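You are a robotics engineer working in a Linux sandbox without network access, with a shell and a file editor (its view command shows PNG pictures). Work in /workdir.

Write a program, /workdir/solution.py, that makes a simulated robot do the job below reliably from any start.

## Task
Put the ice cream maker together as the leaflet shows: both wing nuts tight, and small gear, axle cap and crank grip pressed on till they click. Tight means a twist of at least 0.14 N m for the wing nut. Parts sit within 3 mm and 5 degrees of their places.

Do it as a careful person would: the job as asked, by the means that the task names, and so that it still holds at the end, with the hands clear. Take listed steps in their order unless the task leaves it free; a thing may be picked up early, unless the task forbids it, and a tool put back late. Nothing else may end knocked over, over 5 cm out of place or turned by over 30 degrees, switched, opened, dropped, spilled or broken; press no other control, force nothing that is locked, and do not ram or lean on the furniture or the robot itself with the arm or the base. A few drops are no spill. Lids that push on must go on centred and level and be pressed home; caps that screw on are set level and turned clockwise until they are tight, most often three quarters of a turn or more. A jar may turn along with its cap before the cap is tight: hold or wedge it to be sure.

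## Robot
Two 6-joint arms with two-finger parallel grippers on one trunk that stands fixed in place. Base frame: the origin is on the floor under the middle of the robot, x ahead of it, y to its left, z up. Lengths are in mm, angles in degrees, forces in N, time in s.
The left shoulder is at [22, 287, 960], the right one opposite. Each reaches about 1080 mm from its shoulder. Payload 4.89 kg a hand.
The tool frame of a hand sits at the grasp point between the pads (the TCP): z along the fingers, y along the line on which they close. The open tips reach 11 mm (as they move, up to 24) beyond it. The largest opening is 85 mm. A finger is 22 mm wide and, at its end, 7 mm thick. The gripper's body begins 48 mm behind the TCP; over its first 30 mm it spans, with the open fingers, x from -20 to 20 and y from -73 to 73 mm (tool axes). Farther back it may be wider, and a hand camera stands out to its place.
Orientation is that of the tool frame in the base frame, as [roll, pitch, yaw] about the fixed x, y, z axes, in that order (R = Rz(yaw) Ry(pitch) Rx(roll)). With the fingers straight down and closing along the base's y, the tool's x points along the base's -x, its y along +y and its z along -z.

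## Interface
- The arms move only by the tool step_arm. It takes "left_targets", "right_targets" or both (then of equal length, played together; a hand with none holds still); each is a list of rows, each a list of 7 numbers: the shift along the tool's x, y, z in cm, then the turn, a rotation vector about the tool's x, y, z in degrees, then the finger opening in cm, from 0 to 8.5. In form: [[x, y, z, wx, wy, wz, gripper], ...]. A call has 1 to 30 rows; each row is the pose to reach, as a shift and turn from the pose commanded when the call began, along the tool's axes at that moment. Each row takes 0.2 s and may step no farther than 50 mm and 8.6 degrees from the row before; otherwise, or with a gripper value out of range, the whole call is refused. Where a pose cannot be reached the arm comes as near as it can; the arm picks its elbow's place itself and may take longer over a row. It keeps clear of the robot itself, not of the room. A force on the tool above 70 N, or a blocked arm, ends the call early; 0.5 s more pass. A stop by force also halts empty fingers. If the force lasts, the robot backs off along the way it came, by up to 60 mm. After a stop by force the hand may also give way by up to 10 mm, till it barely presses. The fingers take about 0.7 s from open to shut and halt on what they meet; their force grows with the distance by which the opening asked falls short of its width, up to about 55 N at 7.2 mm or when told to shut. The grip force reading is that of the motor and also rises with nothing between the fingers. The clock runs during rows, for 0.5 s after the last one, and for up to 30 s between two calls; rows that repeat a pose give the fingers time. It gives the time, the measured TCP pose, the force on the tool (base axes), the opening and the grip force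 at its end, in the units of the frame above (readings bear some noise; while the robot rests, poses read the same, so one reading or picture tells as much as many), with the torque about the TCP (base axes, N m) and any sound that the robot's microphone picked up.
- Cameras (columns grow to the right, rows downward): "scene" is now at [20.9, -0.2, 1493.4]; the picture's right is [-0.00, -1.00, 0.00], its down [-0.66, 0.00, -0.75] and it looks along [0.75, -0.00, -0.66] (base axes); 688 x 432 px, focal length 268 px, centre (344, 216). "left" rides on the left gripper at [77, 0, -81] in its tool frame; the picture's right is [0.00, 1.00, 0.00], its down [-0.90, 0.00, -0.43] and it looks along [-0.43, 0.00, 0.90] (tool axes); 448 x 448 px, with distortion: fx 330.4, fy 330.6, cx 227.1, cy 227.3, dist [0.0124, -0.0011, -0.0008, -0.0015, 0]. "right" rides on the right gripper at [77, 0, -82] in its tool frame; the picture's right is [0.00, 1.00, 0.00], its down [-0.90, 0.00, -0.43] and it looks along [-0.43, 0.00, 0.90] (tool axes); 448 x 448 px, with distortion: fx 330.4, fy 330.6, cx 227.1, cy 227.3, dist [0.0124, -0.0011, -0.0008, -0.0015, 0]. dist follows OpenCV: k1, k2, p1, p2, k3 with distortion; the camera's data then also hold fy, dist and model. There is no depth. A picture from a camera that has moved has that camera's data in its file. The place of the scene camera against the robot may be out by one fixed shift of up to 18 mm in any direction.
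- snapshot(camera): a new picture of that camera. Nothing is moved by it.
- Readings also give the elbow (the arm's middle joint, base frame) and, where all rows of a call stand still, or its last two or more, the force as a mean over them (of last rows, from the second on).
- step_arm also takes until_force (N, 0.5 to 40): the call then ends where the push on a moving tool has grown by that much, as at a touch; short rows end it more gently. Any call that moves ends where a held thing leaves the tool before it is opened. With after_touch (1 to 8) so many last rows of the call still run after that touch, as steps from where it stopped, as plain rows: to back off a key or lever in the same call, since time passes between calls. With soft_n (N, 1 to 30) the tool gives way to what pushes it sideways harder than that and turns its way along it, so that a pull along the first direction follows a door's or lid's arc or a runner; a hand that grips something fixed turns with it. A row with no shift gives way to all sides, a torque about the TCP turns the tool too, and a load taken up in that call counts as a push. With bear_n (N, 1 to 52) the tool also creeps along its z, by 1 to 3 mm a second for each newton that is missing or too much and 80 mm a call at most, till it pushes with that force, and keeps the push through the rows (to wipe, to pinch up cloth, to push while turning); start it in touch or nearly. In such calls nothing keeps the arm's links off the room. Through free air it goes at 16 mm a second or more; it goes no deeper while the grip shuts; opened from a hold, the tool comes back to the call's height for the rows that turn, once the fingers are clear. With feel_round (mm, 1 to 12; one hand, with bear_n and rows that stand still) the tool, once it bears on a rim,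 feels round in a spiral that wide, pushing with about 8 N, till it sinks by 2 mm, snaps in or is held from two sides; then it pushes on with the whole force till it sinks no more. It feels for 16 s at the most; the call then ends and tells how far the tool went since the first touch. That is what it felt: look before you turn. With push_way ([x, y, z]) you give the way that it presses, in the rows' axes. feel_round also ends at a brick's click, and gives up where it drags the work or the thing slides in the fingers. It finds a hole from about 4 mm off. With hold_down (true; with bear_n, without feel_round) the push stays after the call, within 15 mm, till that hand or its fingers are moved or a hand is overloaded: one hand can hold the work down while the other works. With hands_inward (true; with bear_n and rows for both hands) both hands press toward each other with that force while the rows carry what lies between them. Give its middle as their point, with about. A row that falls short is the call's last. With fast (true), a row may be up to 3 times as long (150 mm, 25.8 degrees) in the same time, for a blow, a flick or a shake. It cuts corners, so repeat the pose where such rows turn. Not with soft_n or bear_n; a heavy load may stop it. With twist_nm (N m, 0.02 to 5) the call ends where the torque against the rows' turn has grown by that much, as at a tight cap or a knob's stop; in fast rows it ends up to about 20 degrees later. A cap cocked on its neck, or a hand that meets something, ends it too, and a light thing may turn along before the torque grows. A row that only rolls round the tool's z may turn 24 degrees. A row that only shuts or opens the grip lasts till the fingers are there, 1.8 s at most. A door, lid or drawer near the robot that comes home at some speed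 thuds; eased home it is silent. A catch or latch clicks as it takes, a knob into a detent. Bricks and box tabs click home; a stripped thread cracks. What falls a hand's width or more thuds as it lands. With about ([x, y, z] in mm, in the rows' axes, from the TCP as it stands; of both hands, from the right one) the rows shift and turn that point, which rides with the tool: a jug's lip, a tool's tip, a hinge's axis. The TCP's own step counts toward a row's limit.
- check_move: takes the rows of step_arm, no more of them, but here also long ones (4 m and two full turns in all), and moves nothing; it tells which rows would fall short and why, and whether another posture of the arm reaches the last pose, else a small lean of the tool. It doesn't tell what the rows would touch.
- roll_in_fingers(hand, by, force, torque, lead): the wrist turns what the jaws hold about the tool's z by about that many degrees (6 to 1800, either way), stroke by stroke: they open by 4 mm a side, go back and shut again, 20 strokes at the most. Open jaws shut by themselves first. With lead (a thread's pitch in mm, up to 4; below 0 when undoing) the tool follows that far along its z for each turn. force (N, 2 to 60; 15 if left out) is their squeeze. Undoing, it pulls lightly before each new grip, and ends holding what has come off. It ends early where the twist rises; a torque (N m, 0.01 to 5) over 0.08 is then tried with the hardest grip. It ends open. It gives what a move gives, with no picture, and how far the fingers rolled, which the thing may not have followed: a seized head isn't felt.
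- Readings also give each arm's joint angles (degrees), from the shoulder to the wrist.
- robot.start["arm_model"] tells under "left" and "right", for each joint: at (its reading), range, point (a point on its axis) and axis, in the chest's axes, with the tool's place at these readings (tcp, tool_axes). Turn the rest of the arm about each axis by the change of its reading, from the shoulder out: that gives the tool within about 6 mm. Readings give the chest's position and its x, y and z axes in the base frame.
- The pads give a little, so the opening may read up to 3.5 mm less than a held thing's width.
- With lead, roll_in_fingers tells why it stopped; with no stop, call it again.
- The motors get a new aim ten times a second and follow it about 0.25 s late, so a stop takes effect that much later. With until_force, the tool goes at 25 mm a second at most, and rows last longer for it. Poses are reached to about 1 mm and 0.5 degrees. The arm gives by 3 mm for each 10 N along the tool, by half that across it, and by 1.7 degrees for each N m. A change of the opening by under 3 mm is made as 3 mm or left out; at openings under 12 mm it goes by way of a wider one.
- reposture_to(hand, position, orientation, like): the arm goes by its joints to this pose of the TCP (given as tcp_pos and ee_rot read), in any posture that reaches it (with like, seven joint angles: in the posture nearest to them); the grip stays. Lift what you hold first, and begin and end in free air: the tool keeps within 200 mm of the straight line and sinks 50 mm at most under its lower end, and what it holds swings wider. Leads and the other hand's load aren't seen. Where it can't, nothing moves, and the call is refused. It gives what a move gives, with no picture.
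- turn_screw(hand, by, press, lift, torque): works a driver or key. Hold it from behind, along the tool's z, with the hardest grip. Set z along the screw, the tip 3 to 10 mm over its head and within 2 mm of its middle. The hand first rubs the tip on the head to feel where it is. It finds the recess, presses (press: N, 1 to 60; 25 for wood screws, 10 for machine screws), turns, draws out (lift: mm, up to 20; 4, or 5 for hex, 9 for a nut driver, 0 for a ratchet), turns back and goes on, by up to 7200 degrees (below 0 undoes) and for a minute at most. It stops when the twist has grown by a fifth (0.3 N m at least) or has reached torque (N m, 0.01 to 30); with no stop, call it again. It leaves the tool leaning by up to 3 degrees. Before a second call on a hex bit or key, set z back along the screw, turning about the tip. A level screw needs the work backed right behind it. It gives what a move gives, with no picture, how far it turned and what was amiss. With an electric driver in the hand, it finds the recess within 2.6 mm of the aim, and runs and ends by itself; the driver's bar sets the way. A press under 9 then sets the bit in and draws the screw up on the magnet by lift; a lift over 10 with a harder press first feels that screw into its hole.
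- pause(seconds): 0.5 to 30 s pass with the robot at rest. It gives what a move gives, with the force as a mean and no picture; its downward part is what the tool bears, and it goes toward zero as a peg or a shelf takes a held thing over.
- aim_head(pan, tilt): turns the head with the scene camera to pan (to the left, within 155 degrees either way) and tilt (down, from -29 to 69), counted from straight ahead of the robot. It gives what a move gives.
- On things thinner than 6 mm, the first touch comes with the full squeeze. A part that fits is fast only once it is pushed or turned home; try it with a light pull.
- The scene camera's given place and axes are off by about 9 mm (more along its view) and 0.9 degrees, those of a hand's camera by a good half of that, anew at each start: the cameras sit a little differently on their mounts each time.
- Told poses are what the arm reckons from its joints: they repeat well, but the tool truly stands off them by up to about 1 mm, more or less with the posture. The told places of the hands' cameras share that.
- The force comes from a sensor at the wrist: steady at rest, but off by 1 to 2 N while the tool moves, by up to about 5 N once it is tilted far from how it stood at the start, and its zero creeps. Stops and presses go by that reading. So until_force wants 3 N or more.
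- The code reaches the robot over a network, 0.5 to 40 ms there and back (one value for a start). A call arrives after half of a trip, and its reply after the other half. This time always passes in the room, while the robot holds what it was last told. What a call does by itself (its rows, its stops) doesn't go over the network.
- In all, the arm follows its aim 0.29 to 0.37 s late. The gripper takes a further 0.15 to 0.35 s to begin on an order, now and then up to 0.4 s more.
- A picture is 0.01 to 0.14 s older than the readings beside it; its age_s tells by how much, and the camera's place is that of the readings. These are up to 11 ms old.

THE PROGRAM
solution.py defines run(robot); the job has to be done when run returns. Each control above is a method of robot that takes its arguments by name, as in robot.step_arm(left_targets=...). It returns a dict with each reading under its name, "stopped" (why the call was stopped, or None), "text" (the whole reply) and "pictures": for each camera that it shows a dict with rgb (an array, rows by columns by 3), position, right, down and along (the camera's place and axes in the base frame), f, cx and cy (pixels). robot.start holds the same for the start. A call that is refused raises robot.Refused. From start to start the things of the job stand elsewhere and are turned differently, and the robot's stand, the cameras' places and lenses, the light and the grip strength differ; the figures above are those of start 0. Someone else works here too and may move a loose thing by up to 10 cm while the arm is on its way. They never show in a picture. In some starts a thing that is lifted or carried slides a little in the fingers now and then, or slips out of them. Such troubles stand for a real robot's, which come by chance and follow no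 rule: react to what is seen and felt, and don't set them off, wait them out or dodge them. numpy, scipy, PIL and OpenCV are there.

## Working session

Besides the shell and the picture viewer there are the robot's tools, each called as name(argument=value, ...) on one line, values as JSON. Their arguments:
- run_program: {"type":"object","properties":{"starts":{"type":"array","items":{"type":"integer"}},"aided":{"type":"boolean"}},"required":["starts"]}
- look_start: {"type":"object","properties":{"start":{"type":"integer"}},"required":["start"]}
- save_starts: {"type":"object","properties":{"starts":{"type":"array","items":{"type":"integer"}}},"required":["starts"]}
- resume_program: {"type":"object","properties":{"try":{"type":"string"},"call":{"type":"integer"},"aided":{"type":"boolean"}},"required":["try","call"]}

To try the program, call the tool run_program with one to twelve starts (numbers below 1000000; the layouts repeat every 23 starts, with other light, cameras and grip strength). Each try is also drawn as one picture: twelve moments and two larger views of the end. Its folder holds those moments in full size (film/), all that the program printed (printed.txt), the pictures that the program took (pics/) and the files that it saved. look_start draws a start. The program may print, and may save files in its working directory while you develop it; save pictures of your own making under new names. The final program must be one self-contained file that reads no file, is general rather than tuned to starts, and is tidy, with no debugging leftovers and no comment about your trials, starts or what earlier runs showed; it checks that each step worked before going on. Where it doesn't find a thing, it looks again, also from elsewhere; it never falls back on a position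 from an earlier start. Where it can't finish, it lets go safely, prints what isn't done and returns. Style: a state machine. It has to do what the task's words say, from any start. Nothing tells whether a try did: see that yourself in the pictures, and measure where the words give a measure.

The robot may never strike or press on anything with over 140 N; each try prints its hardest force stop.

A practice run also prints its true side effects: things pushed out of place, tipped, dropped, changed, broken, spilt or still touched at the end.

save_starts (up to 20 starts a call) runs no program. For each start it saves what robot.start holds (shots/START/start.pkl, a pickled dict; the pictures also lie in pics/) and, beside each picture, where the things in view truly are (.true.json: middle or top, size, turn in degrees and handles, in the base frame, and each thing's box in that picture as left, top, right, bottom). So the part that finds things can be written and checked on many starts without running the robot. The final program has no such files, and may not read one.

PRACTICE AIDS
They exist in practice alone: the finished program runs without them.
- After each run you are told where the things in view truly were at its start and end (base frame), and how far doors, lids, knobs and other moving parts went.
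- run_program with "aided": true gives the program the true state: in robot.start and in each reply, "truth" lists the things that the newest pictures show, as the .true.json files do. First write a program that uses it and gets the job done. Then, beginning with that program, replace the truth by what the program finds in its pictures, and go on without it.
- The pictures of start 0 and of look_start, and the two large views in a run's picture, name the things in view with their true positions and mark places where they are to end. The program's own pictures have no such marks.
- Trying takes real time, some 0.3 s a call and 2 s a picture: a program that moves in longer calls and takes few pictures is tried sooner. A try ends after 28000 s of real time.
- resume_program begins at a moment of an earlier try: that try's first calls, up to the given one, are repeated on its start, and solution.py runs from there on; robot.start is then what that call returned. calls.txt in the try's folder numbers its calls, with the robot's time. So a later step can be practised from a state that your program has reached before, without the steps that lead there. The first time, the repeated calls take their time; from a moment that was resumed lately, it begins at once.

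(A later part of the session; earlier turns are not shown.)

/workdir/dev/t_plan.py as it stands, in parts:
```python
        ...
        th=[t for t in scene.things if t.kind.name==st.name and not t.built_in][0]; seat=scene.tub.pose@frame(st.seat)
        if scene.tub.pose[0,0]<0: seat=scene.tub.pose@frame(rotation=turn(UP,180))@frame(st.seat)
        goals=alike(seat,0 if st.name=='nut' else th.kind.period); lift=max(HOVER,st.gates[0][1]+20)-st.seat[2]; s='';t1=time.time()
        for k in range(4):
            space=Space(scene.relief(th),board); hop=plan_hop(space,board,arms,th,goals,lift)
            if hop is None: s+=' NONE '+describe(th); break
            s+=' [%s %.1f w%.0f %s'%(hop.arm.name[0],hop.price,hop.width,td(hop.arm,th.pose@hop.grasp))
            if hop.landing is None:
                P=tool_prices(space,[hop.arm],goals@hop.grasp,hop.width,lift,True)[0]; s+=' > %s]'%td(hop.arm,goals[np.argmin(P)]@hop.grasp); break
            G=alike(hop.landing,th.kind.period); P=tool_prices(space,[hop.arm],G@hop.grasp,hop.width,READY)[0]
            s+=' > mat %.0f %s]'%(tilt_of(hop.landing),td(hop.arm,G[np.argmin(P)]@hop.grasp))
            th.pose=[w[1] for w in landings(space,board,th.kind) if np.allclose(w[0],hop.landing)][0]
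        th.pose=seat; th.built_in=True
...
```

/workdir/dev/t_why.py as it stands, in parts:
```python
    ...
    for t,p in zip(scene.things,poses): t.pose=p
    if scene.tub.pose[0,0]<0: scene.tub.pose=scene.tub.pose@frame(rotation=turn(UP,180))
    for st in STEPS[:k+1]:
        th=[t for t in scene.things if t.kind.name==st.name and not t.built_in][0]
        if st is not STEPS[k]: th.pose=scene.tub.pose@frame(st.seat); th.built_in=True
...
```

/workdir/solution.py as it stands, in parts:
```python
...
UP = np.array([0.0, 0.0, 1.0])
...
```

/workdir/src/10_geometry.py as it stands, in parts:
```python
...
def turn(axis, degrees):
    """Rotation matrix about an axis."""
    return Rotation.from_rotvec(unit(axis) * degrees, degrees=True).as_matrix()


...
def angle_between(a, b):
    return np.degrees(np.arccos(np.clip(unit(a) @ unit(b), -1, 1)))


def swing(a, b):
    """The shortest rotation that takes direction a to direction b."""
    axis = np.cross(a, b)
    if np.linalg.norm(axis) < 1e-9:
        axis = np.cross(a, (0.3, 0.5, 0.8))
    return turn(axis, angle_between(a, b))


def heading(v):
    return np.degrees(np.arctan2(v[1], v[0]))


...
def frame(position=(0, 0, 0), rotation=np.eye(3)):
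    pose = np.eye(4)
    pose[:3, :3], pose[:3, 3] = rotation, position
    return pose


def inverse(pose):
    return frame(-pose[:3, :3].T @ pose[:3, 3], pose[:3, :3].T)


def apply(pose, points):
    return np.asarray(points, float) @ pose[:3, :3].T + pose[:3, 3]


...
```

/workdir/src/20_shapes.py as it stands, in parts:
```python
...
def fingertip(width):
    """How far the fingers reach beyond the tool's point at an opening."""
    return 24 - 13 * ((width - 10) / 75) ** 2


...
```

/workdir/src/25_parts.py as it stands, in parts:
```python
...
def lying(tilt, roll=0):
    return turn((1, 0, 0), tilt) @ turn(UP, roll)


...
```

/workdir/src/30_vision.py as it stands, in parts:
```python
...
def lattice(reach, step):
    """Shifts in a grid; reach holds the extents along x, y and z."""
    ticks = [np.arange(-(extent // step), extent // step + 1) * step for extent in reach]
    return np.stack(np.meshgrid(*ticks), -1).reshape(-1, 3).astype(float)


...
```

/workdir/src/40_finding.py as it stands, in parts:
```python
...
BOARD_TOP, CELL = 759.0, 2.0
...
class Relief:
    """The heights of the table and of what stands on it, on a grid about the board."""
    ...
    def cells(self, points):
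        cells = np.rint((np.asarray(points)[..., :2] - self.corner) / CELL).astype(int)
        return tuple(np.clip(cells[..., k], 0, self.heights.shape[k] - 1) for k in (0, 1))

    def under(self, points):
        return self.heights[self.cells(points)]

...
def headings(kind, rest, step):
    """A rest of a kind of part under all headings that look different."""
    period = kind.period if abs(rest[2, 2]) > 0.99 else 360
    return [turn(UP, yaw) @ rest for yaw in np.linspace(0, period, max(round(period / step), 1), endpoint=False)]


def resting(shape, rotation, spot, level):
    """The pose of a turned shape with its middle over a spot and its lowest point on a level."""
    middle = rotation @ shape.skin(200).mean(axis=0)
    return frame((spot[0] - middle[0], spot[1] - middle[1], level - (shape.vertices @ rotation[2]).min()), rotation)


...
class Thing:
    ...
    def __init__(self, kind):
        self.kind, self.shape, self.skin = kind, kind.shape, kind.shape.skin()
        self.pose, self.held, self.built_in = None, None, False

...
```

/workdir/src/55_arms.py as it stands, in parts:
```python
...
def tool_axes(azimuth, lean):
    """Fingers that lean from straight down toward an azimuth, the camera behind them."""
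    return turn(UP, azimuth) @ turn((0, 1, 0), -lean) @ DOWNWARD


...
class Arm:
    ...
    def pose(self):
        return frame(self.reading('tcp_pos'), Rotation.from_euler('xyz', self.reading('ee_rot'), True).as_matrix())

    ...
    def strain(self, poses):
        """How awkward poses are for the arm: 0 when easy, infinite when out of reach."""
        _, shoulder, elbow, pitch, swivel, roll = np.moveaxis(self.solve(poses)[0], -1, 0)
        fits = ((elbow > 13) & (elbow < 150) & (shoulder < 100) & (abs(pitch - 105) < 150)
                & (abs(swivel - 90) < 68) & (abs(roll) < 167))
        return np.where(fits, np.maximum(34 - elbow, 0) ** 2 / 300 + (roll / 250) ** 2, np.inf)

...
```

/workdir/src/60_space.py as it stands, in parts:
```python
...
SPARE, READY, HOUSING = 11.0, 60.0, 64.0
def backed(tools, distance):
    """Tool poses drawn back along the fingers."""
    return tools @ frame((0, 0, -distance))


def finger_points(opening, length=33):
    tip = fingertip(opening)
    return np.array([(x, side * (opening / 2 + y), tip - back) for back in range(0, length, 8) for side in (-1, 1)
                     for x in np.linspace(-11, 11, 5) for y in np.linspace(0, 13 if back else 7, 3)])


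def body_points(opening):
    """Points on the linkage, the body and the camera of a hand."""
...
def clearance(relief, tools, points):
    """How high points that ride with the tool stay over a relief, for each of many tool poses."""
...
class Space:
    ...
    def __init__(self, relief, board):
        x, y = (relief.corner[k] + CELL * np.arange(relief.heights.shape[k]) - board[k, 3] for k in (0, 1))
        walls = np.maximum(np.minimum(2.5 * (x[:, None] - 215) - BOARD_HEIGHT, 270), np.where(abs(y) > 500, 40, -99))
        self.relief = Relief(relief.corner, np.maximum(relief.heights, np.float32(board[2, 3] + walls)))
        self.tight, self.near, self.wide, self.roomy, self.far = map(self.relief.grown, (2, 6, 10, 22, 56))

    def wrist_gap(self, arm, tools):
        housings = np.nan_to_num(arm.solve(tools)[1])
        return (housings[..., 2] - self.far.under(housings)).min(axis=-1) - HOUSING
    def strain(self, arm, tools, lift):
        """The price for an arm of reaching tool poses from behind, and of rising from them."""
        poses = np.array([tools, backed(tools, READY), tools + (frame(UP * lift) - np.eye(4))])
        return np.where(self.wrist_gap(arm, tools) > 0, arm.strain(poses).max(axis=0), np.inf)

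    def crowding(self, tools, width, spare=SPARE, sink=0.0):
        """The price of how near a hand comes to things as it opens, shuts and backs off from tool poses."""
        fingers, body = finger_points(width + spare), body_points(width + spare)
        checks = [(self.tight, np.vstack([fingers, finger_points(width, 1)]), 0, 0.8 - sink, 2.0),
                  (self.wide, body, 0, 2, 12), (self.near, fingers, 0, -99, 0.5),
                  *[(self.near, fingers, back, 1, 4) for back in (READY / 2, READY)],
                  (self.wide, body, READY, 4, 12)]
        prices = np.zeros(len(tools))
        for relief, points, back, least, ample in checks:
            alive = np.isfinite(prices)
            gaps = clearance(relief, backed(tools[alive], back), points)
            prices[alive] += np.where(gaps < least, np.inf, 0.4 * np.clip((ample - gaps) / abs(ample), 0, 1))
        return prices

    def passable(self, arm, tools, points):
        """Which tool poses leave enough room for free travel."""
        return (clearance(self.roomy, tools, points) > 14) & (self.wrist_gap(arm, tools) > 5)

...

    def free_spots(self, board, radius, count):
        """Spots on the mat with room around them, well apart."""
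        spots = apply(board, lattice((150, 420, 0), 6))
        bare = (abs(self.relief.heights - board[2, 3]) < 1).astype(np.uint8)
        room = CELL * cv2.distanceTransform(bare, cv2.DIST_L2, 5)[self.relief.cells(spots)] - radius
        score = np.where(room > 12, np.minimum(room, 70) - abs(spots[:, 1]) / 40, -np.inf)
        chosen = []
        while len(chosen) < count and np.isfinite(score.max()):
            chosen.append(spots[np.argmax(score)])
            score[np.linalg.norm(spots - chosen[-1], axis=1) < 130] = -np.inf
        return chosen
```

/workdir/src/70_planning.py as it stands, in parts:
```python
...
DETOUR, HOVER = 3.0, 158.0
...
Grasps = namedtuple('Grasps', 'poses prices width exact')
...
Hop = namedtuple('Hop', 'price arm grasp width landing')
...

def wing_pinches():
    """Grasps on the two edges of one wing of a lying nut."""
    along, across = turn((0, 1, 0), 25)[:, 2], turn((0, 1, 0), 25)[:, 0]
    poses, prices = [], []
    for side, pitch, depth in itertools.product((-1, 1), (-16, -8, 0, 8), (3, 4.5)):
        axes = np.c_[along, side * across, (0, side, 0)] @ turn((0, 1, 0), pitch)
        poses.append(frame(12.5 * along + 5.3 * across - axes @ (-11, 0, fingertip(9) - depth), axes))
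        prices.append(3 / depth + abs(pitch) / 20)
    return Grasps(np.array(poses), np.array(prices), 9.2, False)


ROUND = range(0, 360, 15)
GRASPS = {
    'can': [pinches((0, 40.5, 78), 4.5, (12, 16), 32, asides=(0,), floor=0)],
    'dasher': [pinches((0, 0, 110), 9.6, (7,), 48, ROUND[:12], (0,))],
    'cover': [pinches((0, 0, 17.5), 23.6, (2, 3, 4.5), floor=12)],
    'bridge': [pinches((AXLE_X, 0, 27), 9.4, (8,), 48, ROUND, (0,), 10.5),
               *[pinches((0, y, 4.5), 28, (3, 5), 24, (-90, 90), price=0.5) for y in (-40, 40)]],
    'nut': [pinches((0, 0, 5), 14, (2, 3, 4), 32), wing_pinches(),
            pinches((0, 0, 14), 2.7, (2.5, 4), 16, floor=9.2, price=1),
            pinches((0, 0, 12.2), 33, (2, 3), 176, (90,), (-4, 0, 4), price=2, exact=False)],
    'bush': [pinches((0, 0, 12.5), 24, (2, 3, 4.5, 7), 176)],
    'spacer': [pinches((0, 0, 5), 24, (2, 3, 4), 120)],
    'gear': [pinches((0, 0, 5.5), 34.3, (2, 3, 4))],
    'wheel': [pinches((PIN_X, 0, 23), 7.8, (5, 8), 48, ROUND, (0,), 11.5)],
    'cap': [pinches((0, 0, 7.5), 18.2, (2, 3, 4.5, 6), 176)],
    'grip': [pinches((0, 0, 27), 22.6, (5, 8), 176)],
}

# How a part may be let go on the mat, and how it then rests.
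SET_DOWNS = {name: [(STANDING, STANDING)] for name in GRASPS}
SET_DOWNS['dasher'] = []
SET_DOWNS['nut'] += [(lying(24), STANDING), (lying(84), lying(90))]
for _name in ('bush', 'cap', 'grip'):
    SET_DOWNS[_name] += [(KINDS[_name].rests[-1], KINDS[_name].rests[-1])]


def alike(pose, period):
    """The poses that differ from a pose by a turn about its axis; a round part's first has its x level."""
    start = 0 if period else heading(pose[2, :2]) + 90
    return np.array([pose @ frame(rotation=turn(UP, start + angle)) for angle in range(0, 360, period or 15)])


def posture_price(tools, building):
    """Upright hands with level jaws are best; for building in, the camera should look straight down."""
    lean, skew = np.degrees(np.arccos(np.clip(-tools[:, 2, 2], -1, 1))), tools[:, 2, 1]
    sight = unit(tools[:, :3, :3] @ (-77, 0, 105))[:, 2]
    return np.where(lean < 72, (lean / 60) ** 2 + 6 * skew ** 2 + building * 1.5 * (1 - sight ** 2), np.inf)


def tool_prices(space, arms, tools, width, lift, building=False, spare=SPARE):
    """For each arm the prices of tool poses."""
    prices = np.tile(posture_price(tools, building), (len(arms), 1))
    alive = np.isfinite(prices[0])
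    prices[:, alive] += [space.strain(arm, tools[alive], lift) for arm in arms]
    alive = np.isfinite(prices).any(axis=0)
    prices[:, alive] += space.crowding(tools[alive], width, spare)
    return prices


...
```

View /workdir/dev/m.png

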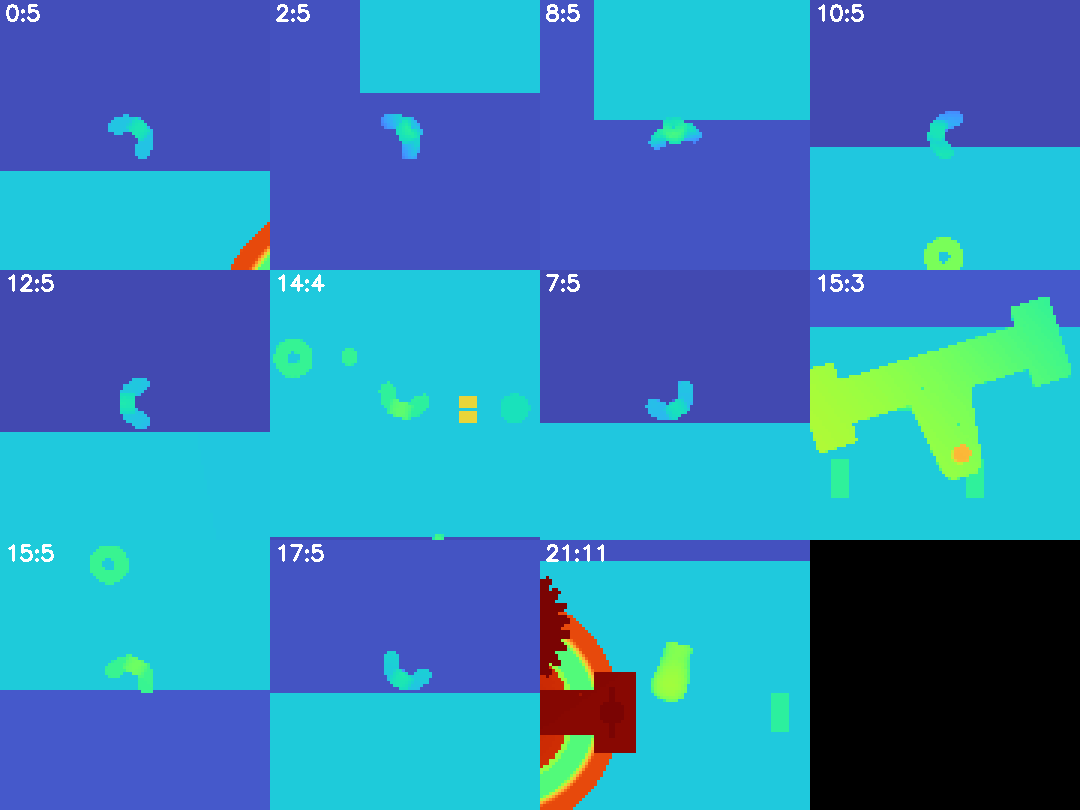

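```bash
cd /workdir && python3 - <<'E'
s=open('src/60_space.py').read()
a=s.index("    def crowding("); b=s.index("    def passable(")
s=s[:a]+'''    def crowding(self, tools, width, sink):
        """The price of how near a hand comes to things about tool poses; it may end up to sink short of them."""
        fingers, body = finger_points(width + SPARE), body_points(width + SPARE)
        checks = [(self.tight, np.vstack([fingers, finger_points(width, 1)]), 0, 1, 2),
                  (self.wide, body, 0, 4, 12), (self.near, fingers, 0, -999, 1),
                  *[(self.near, fingers, back, 3, 5) for back in (READY / 2, READY)], (self.wide, body, READY, 6, 12)]
        prices = np.zeros(len(tools))
        for relief, points, back, least, ample in checks:
            alive = np.isfinite(prices)
            gaps = clearance(relief, backed(tools[alive], back), points)
            price = 0.4 * np.clip(1 - gaps / ample, 0, 1) + np.maximum(least - gaps, 0) * 3 / sink
            prices[alive] += np.where(gaps < least - sink, np.inf, price)
        return prices

'''+s[b:]
a=s.index("    def free_spots(")
s=s[:a]+'''    def room(self, points):
        """How far points lie within the bare mat."""
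        bare = (abs(self.relief.heights - self.board[2, 3]) < 1).astype(np.uint8)
        return CELL * cv2.distanceTransform(bare, cv2.DIST_L2, 5)[self.relief.cells(points)]

    def free_spots(self, count):
        """Spots on the mat with room around them, well apart."""
        spots = apply(self.board, lattice((150, 420, 0), 6))
        score, chosen = np.minimum(self.room(spots), 85) - abs(spots[:, 1]) / 30, []
        for _ in range(count):
            chosen.append(spots[np.argmax(score)])
            score[np.linalg.norm(spots - chosen[-1], axis=1) < 110] = -np.inf
        return chosen
'''
s=s.replace("        self.relief = Relief(relief.corner, np.max","        self.board = board\n        self.relief = Relief(relief.corner, np.max")
s=s.replace('''    def room(self, points):
        """How far points lie within the bare mat."""
        bare = (abs(self.relief.heights - self.board[2, 3]) < 1).astype(np.uint8)
        return CELL * cv2.distanceTransform(bare, cv2.DIST_L2, 5)[self.relief.cells(points)]

''','').replace("self.room(spots)","self.room.under(spots)")
s=s.replace("(2, 6, 10, 22, 56))\n","""(2, 6, 10, 22, 56))
        bare = (abs(self.relief.heights - board[2, 3]) < 1).astype(np.uint8)
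        self.room = Relief(relief.corner, CELL * cv2.distanceTransform(bare, cv2.DIST_L2, 5))
""")
open('src/60_space.py','w').write(s)

s=open('src/70_planning.py').read()
a=s.index("def wing_pinches"); b=s.index("ROUND = ")
s=s[:a]+'''def wing_pinches():
    """Grasps on the two edges of one wing of a lying nut."""
    across, _, along = turn((0, 1, 0), 25).T
    poses, prices = [], []
    for side, pitch, depth, flip in itertools.product((-1, 1), range(-8, 33, 8), (3, 4.5), (0, 180)):
        axes = np.c_[along, side * across, (0, side, 0)] @ turn((0, 1, 0), pitch)
        poses.append(frame(12.5 * along + 5.3 * across - axes @ (-11, 0, fingertip(9) - depth), axes @ turn(UP, flip)))
        prices.append(3 / depth + abs(pitch) / 20)
    return Grasps(np.array(poses), np.array(prices), 9.2, False)


def closings(points):
    """Where level jaws would hold points given in their axes: the tool's places, the widths and the prices."""
    x, y, z = points.T
    sideways, ahead = (a.reshape(-1, 1) for a in np.meshgrid(np.linspace(x.min() - 5, x.max() + 5, 13),
                                                             z.min() + np.linspace(3, min(np.ptp(z), 38), 8)))
    inner, outer = ((abs(x - sideways) < 11 + margin) & (z < ahead + margin) for margin in (-1.5, 1.5))

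    def ends(covered, values):
        return np.array([np.where(covered, sign * values, -99).max(axis=1) for sign in (1, -1)])

    both = ends(outer, y)
    widths = both.sum(axis=0)
    twist = np.max([widths - ends(outer, y + 0.06 * lever).sum(axis=0) for lever in (x, -x, z, -z)], axis=0) / 0.06
    good = ((both - ends(inner, y)).max(axis=0) < 0.7) & (widths > 5) & (widths < 70) & (twist < 0.22 * widths)
    places = np.c_[sideways, (both[0] - both[1]) / 2, ahead[:, 0] - fingertip(widths)][good]
    return places, widths[good], 3 + abs(places[:, 0]) / 15 + 5 * np.maximum(twist, 0)[good] / widths[good]


def improvised(space, arms, shape, pose):
    """Rough grasps that suit a part just as it lies."""
    skin = apply(pose, shape.skin(int(45 * shape.radius)))
    middle, found = skin.mean(axis=0), []
    for azimuth, lean, skew in itertools.product(range(0, 180, 10), range(-48, 49, 12), (-12, 0, 12)):
        axes = tool_axes(azimuth, lean) @ turn((1, 0, 0), skew)
        for place, width, price in zip(*closings((skin - middle) @ axes)):
            found += [(frame(middle + axes @ place, axes * flip), price, 2 * np.ceil(width / 2))
                      for flip in ((1, 1, 1), (-1, -1, 1))]
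    for width in sorted({width for _, _, width in found}):
        tools, prices = map(np.array, zip(*[(tool, price) for tool, price, met in found if met == width]))
        totals = prices + tool_prices(space, arms, tools, width, 'take').min(axis=0)
        best = np.argsort(totals)[:min(25, np.isfinite(totals).sum())]
        if len(best):
            yield Grasps(inverse(pose) @ tools[best], prices[best], width, False)


'''+s[b:]
s=s.replace("(2, 3), 176, (90,), (-4, 0, 4), price=2,","(2, 3), 176, (90,), (-5, 0, 5), price=4,")
s=s.replace("[(lying(24), STANDING), (lying(84), lying(90))]","[(lying(24), STANDING), (lying(88), lying(90))]")
a=s.index("def tool_prices")
s=s[:a]+'''def tool_prices(space, arms, tools, width, purpose, lift=READY):
    """For each arm the prices of tool poses that are to take a part, to leave it or to build it in."""
    prices = np.tile(posture_price(tools, purpose == 'build'), (len(arms), 1))
    alive = np.isfinite(prices[0])
    prices[:, alive] += [space.strain(arm, tools[alive], lift) for arm in arms]
    alive = np.isfinite(prices).any(axis=0)
    prices[:, alive] += space.crowding(tools[alive], width, 9 if purpose == 'leave' else 1.5)
    return prices


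def grasp_prices(space, arms, families, poses, purpose, lift=READY):
    """For each arm, each of a part's alike poses and each grasp, the price of holding the part so."""
    tables = []
    for family in families:
        tools = (poses[:, None] @ family.poses).reshape(-1, 4, 4)
        prices = tool_prices(space, arms, tools, family.width, purpose, lift).reshape(len(arms), len(poses), -1)
        tables.append(prices + family.prices / 2 + (np.inf if purpose == 'build' and not family.exact else 0))
    return np.concatenate(tables, axis=2)


def landings(space, kind, rotation):
    """The ways to set a part down on the mat, each as its pose when let go and its pose at rest."""
    ways = SET_DOWNS[kind.name]
    rest = min(kind.rests, key=lambda rest: angle_between(rest[2], rotation[2]))
    if ways and min(abs(let_go[2, 2] - rotation[2, 2]) for let_go, _ in ways) > 0.2:
        level = turn(UP, -heading(rotation[:, 0])) @ rotation
        ways = [*ways, (level, swing(level @ rest[2], UP) @ level)]
    for spot, (let_go, rest) in itertools.product(space.free_spots(5), ways):
        for yawed in headings(kind, let_go, 30):
            way = [resting(kind.shape, turn_, spot, space.board[2, 3]) for turn_ in (yawed, yawed @ let_go.T @ rest)]
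            if space.room.under(apply(way[0], kind.shape.skin(150))).min() > 8:
                yield way


def cheapest_hop(space, arms, thing, families, ways, goals, lift):
    """The first hop of the cheapest chain of hops over the given landings into the machine."""
    def prices(pose, purpose):
        return grasp_prices(space, arms, families, alike(pose, thing.kind.period), purpose)

    starts, take = alike(thing.pose, thing.kind.period), prices(thing.pose, 'take')
    poses = np.concatenate([family.poses for family in families])
    for failed in thing.failed_grasps:
        take += 2 * (abs((starts[:, None] @ poses - failed) / (0.2, 0.2, 0.2, 6)).max(axis=(2, 3)) < 1)
    ends = grasp_prices(space, arms, families, goals, 'build', lift).min(axis=1)[None]
    if ways:
        leave, retake = (np.array([prices(way[k], purpose).min(axis=1) for way in ways])
                         for k, purpose in enumerate(('leave', 'take')))
        for _ in range(3):
            onward = (retake + ends.min(axis=0)).min(axis=(1, 2), keepdims=True)
            ends = np.concatenate([ends[:1], leave + DETOUR + onward])
    totals = take.min(axis=1) + ends
    end, arm, grasp = np.unravel_index(np.argmin(totals), totals.shape)
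    tool = starts[np.argmin(take[arm, :, grasp])] @ poses[grasp]
    width = [family.width for family in families for _ in family.prices][grasp]
    return Hop(totals.min(), arms[arm], inverse(thing.pose) @ tool, width, ways[end - 1][0] if end else None)


def plan_hop(space, arms, thing, goals, lift):
    """How to carry a loose part next: straight in if that is easy, else by way of the mat."""
    families = GRASPS[thing.kind.name]
    hop = cheapest_hop(space, arms, thing, families, [], goals, lift)
    if hop.price > DETOUR + 2.5:
        ways = list(landings(space, thing.kind, thing.pose[:3, :3]))
        hop = cheapest_hop(space, arms, thing, families, ways, goals, lift)
        if hop.price > 5 * DETOUR:
            rough = improvised(space, arms, thing.shape, alike(thing.pose, thing.kind.period)[0])
            hop = cheapest_hop(space, arms, thing, [*families, *rough], ways, goals, lift)
    return hop
'''
open('src/70_planning.py','w').write(s)
s=open('src/40_finding.py').read()
s=s.replace("self.pose, self.held, self.built_in = None, None, False","self.pose, self.held, self.built_in, self.failed_grasps = None, None, False, []")
open('src/40_finding.py','w').write(s)
s=open('src/55_arms.py').read()
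s=s.replace("abs(roll) < 167","abs(roll) < 170")
open('src/55_arms.py','w').write(s)
s=open('dev/t_plan.py').read()
s=s.replace("plan_hop(space,board,arms","plan_hop(space,arms").replace("if hop is None:","if not np.isfinite(hop.price):").replace("hop.width,lift,True)","hop.width,'build',lift)").replace("hop.width,READY)","hop.width,'leave')").replace("landings(space,board,th.kind)","landings(space,th.kind,th.pose[:3,:3])")
s=s.replace("    out=[]\n","    out=[]\n    if scene.tub.pose[0,0]<0: scene.tub.pose=scene.tub.pose@frame(rotation=turn(UP,180))\n").replace("        if scene.tub.pose[0,0]<0: seat=scene.tub.pose@frame(rotation=turn(UP,180))@frame(st.seat)\n","")
open('dev/t_plan.py','w').write(s)
E
(OMP_NUM_THREADS=1 python3 dev/t_plan.py 0 2 8 10 12 > /tmp/p0.txt 2>&1 &) ; OMP_NUM_THREADS=1 python3 dev/t_plan.py 14 7 15 17 21 > /tmp/p1.txt 2>&1; sleep 45; cat /tmp/p0.txt /tmp/p1.txt | grep -v "^   nut \[l [789]\.. w9 [^[]*\[. [12]\.. w14 [^[]*$"
```

```text
0 [841. -50.] 27 s 
   nut [l 10.0 w34 ln48^ el61 ro155 > mat 24 ln19v el78 ro2] [r 1.5 w14 ln0v el83 ro-45 > ln0v el47 ro-3] 18s
2 [ 891. -100.] 30 s 
   nut [l 15.1 w34 ln48^ el125 ro121 > mat 24 ln50v el78 ro3] [r 1.7 w14 ln0v el79 ro-50 > ln0v el35 ro-5] 22s
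8 [890.  50.] 38 s 
   nut [l 16.2 w34 ln48v el128 ro-2 > mat 88 ln6^ el68 ro15] [r 8.5 w9 ln0^ el40 ro55 > mat 24 ln66^ el73 ro-65] [r 2.4 w14 ln16^ el52 ro-16 > ln16^ el38 ro138] 31s
10 [839. 100.] 27 s 
   nut [l 13.4 w10 ln0^ el40 ro54 > mat 24 ln64^ el53 ro22] [l 2.0 w14 ln8^ el52 ro-28 > ln8^ el39 ro108] 18s
14 [841. 100.] 9 s 
   nut [l 10.6 w9 ln7^ el83 ro1 > mat 24 ln59v el107 ro-20] [l 1.5 w14 ln0^ el82 ro47 > ln0v el53 ro7] 7s
7 [842.   0.] 15 s 
   nut [l 11.8 w9 ln11v el40 ro8 > mat 88 ln10v el61 ro67] [l 7.6 w9 ln0^ el66 ro-66 > mat 24 ln66^ el74 ro-49] [r 1.5 w14 ln0^ el63 ro57 > ln0v el40 ro0] 13s
15 [891. 100.] 20 s 
   bridge [l 5.6 w9 ln35v el29 ro-1 > mat 0 ln40v el91 ro-48] [l 1.3 w9 ln32^ el42 ro-63 > ln32^ el37 ro112] 0s 
   nut [l 14.4 w9 ln30^ el58 ro71 > mat 88 ln34^ el55 ro74] [l 7.7 w9 ln0^ el63 ro36 > mat 24 ln66^ el61 ro30] [l 1.7 w14 ln0v el58 ro1 > ln0v el35 ro2] 12s 
17 [841. -99.] 18 s 
   nut [r 7.9 w9 ln2v el46 ro17 > mat 24 ln66^ el49 ro-5] [r 2.0 w14 ln8^ el80 ro-32 > ln8^ el40 ro114] 6s 
   nut [l 11.7 w9 ln14v el41 ro2 > mat 88 ln10v el71 ro-41] [r 7.5 w9 ln0^ el80 ro-45 > mat 24 ln66^ el78 ro70] [r 1.5 w14 ln0^ el87 ro-3 > ln0v el53 ro1] 11s
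21 [890.  -0.] 32 s 
   nut [l 11.4 w9 ln0v el79 ro148 > mat 24 ln66^ el67 ro-54] [l 2.2 w14 ln8^ el60 ro-12 > ln8^ el33 ro137] 6s 
   grip [r 8.9 w38 ln27v el57 ro-80 > mat 86 ln11^ el59 ro-29] [l 2.3 w23 ln46v el77 ro-30 > ln40^ el42 ro158] 18s
```

```bash
cd /workdir && cat /tmp/p0.txt | tail -4; ls src; wc -l src/*.py
```

```text
   nut [l 13.4 w10 ln0^ el40 ro54 > mat 24 ln64^ el53 ro22] [l 2.0 w14 ln8^ el52 ro-28 > ln8^ el39 ro108] 18s
12 [889.   0.] 20 s 
   nut [l 8.4 w9 ln2v el96 ro-80 > mat 24 ln66^ el66 ro-54] [l 2.1 w14 ln8^ el59 ro-12 > ln8^ el36 ro149] 6s 
   nut [l 14.5 w9 ln29v el25 ro-64 > mat 88 ln34v el88 ro-51] [r 8.2 w9 ln0^ el56 ro-40 > mat 24 ln66^ el71 ro87] [r 2.1 w14 ln8^ el61 ro5 > ln8^ el35 ro148] 12s
00_head.py
05_dev.py
10_geometry.py
20_shapes.py
25_parts.py
30_vision.py
40_finding.py
55_arms.py
60_space.py
70_planning.py
   16 src/00_head.py
    5 src/05_dev.py
  146 src/10_geometry.py
   73 src/20_shapes.py
   59 src/25_parts.py
  222 src/30_vision.py
  251 src/40_finding.py
  156 src/55_arms.py
   87 src/60_space.py
  176 src/70_planning.py
 1191 total
```

```bash
cd /workdir && df -h /workdir | tail -1; du -sh runs; head -5 runs/019_start91/calls.txt | cut -c1-200; ls runs/019_start91/pics | head -5; grep -h "heard" runs/*/printed.txt runs/*/log.txt 2>/dev/null | grep -o "heard[^']*" | sort | uniq -c; grep -rho "stopped in row[^;]*" runs/*/calls.txt | sed 's/[0-9]\+/N/g' | sort | uniq -c | head
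```

```text
/dev/vda        252G  2.5G   79G   3% /
924M	runs
1 2.1 s step_arm
2 4.2 s step_arm
3 4.2 s snapshot
4 6.5 s step_arm
5 6.5 s snapshot
000_left.json
000_left.png
000_right.json
000_right.png
000_scene.json
      1 heard: pop
      4 heard: snap
      2 heard: thud
```

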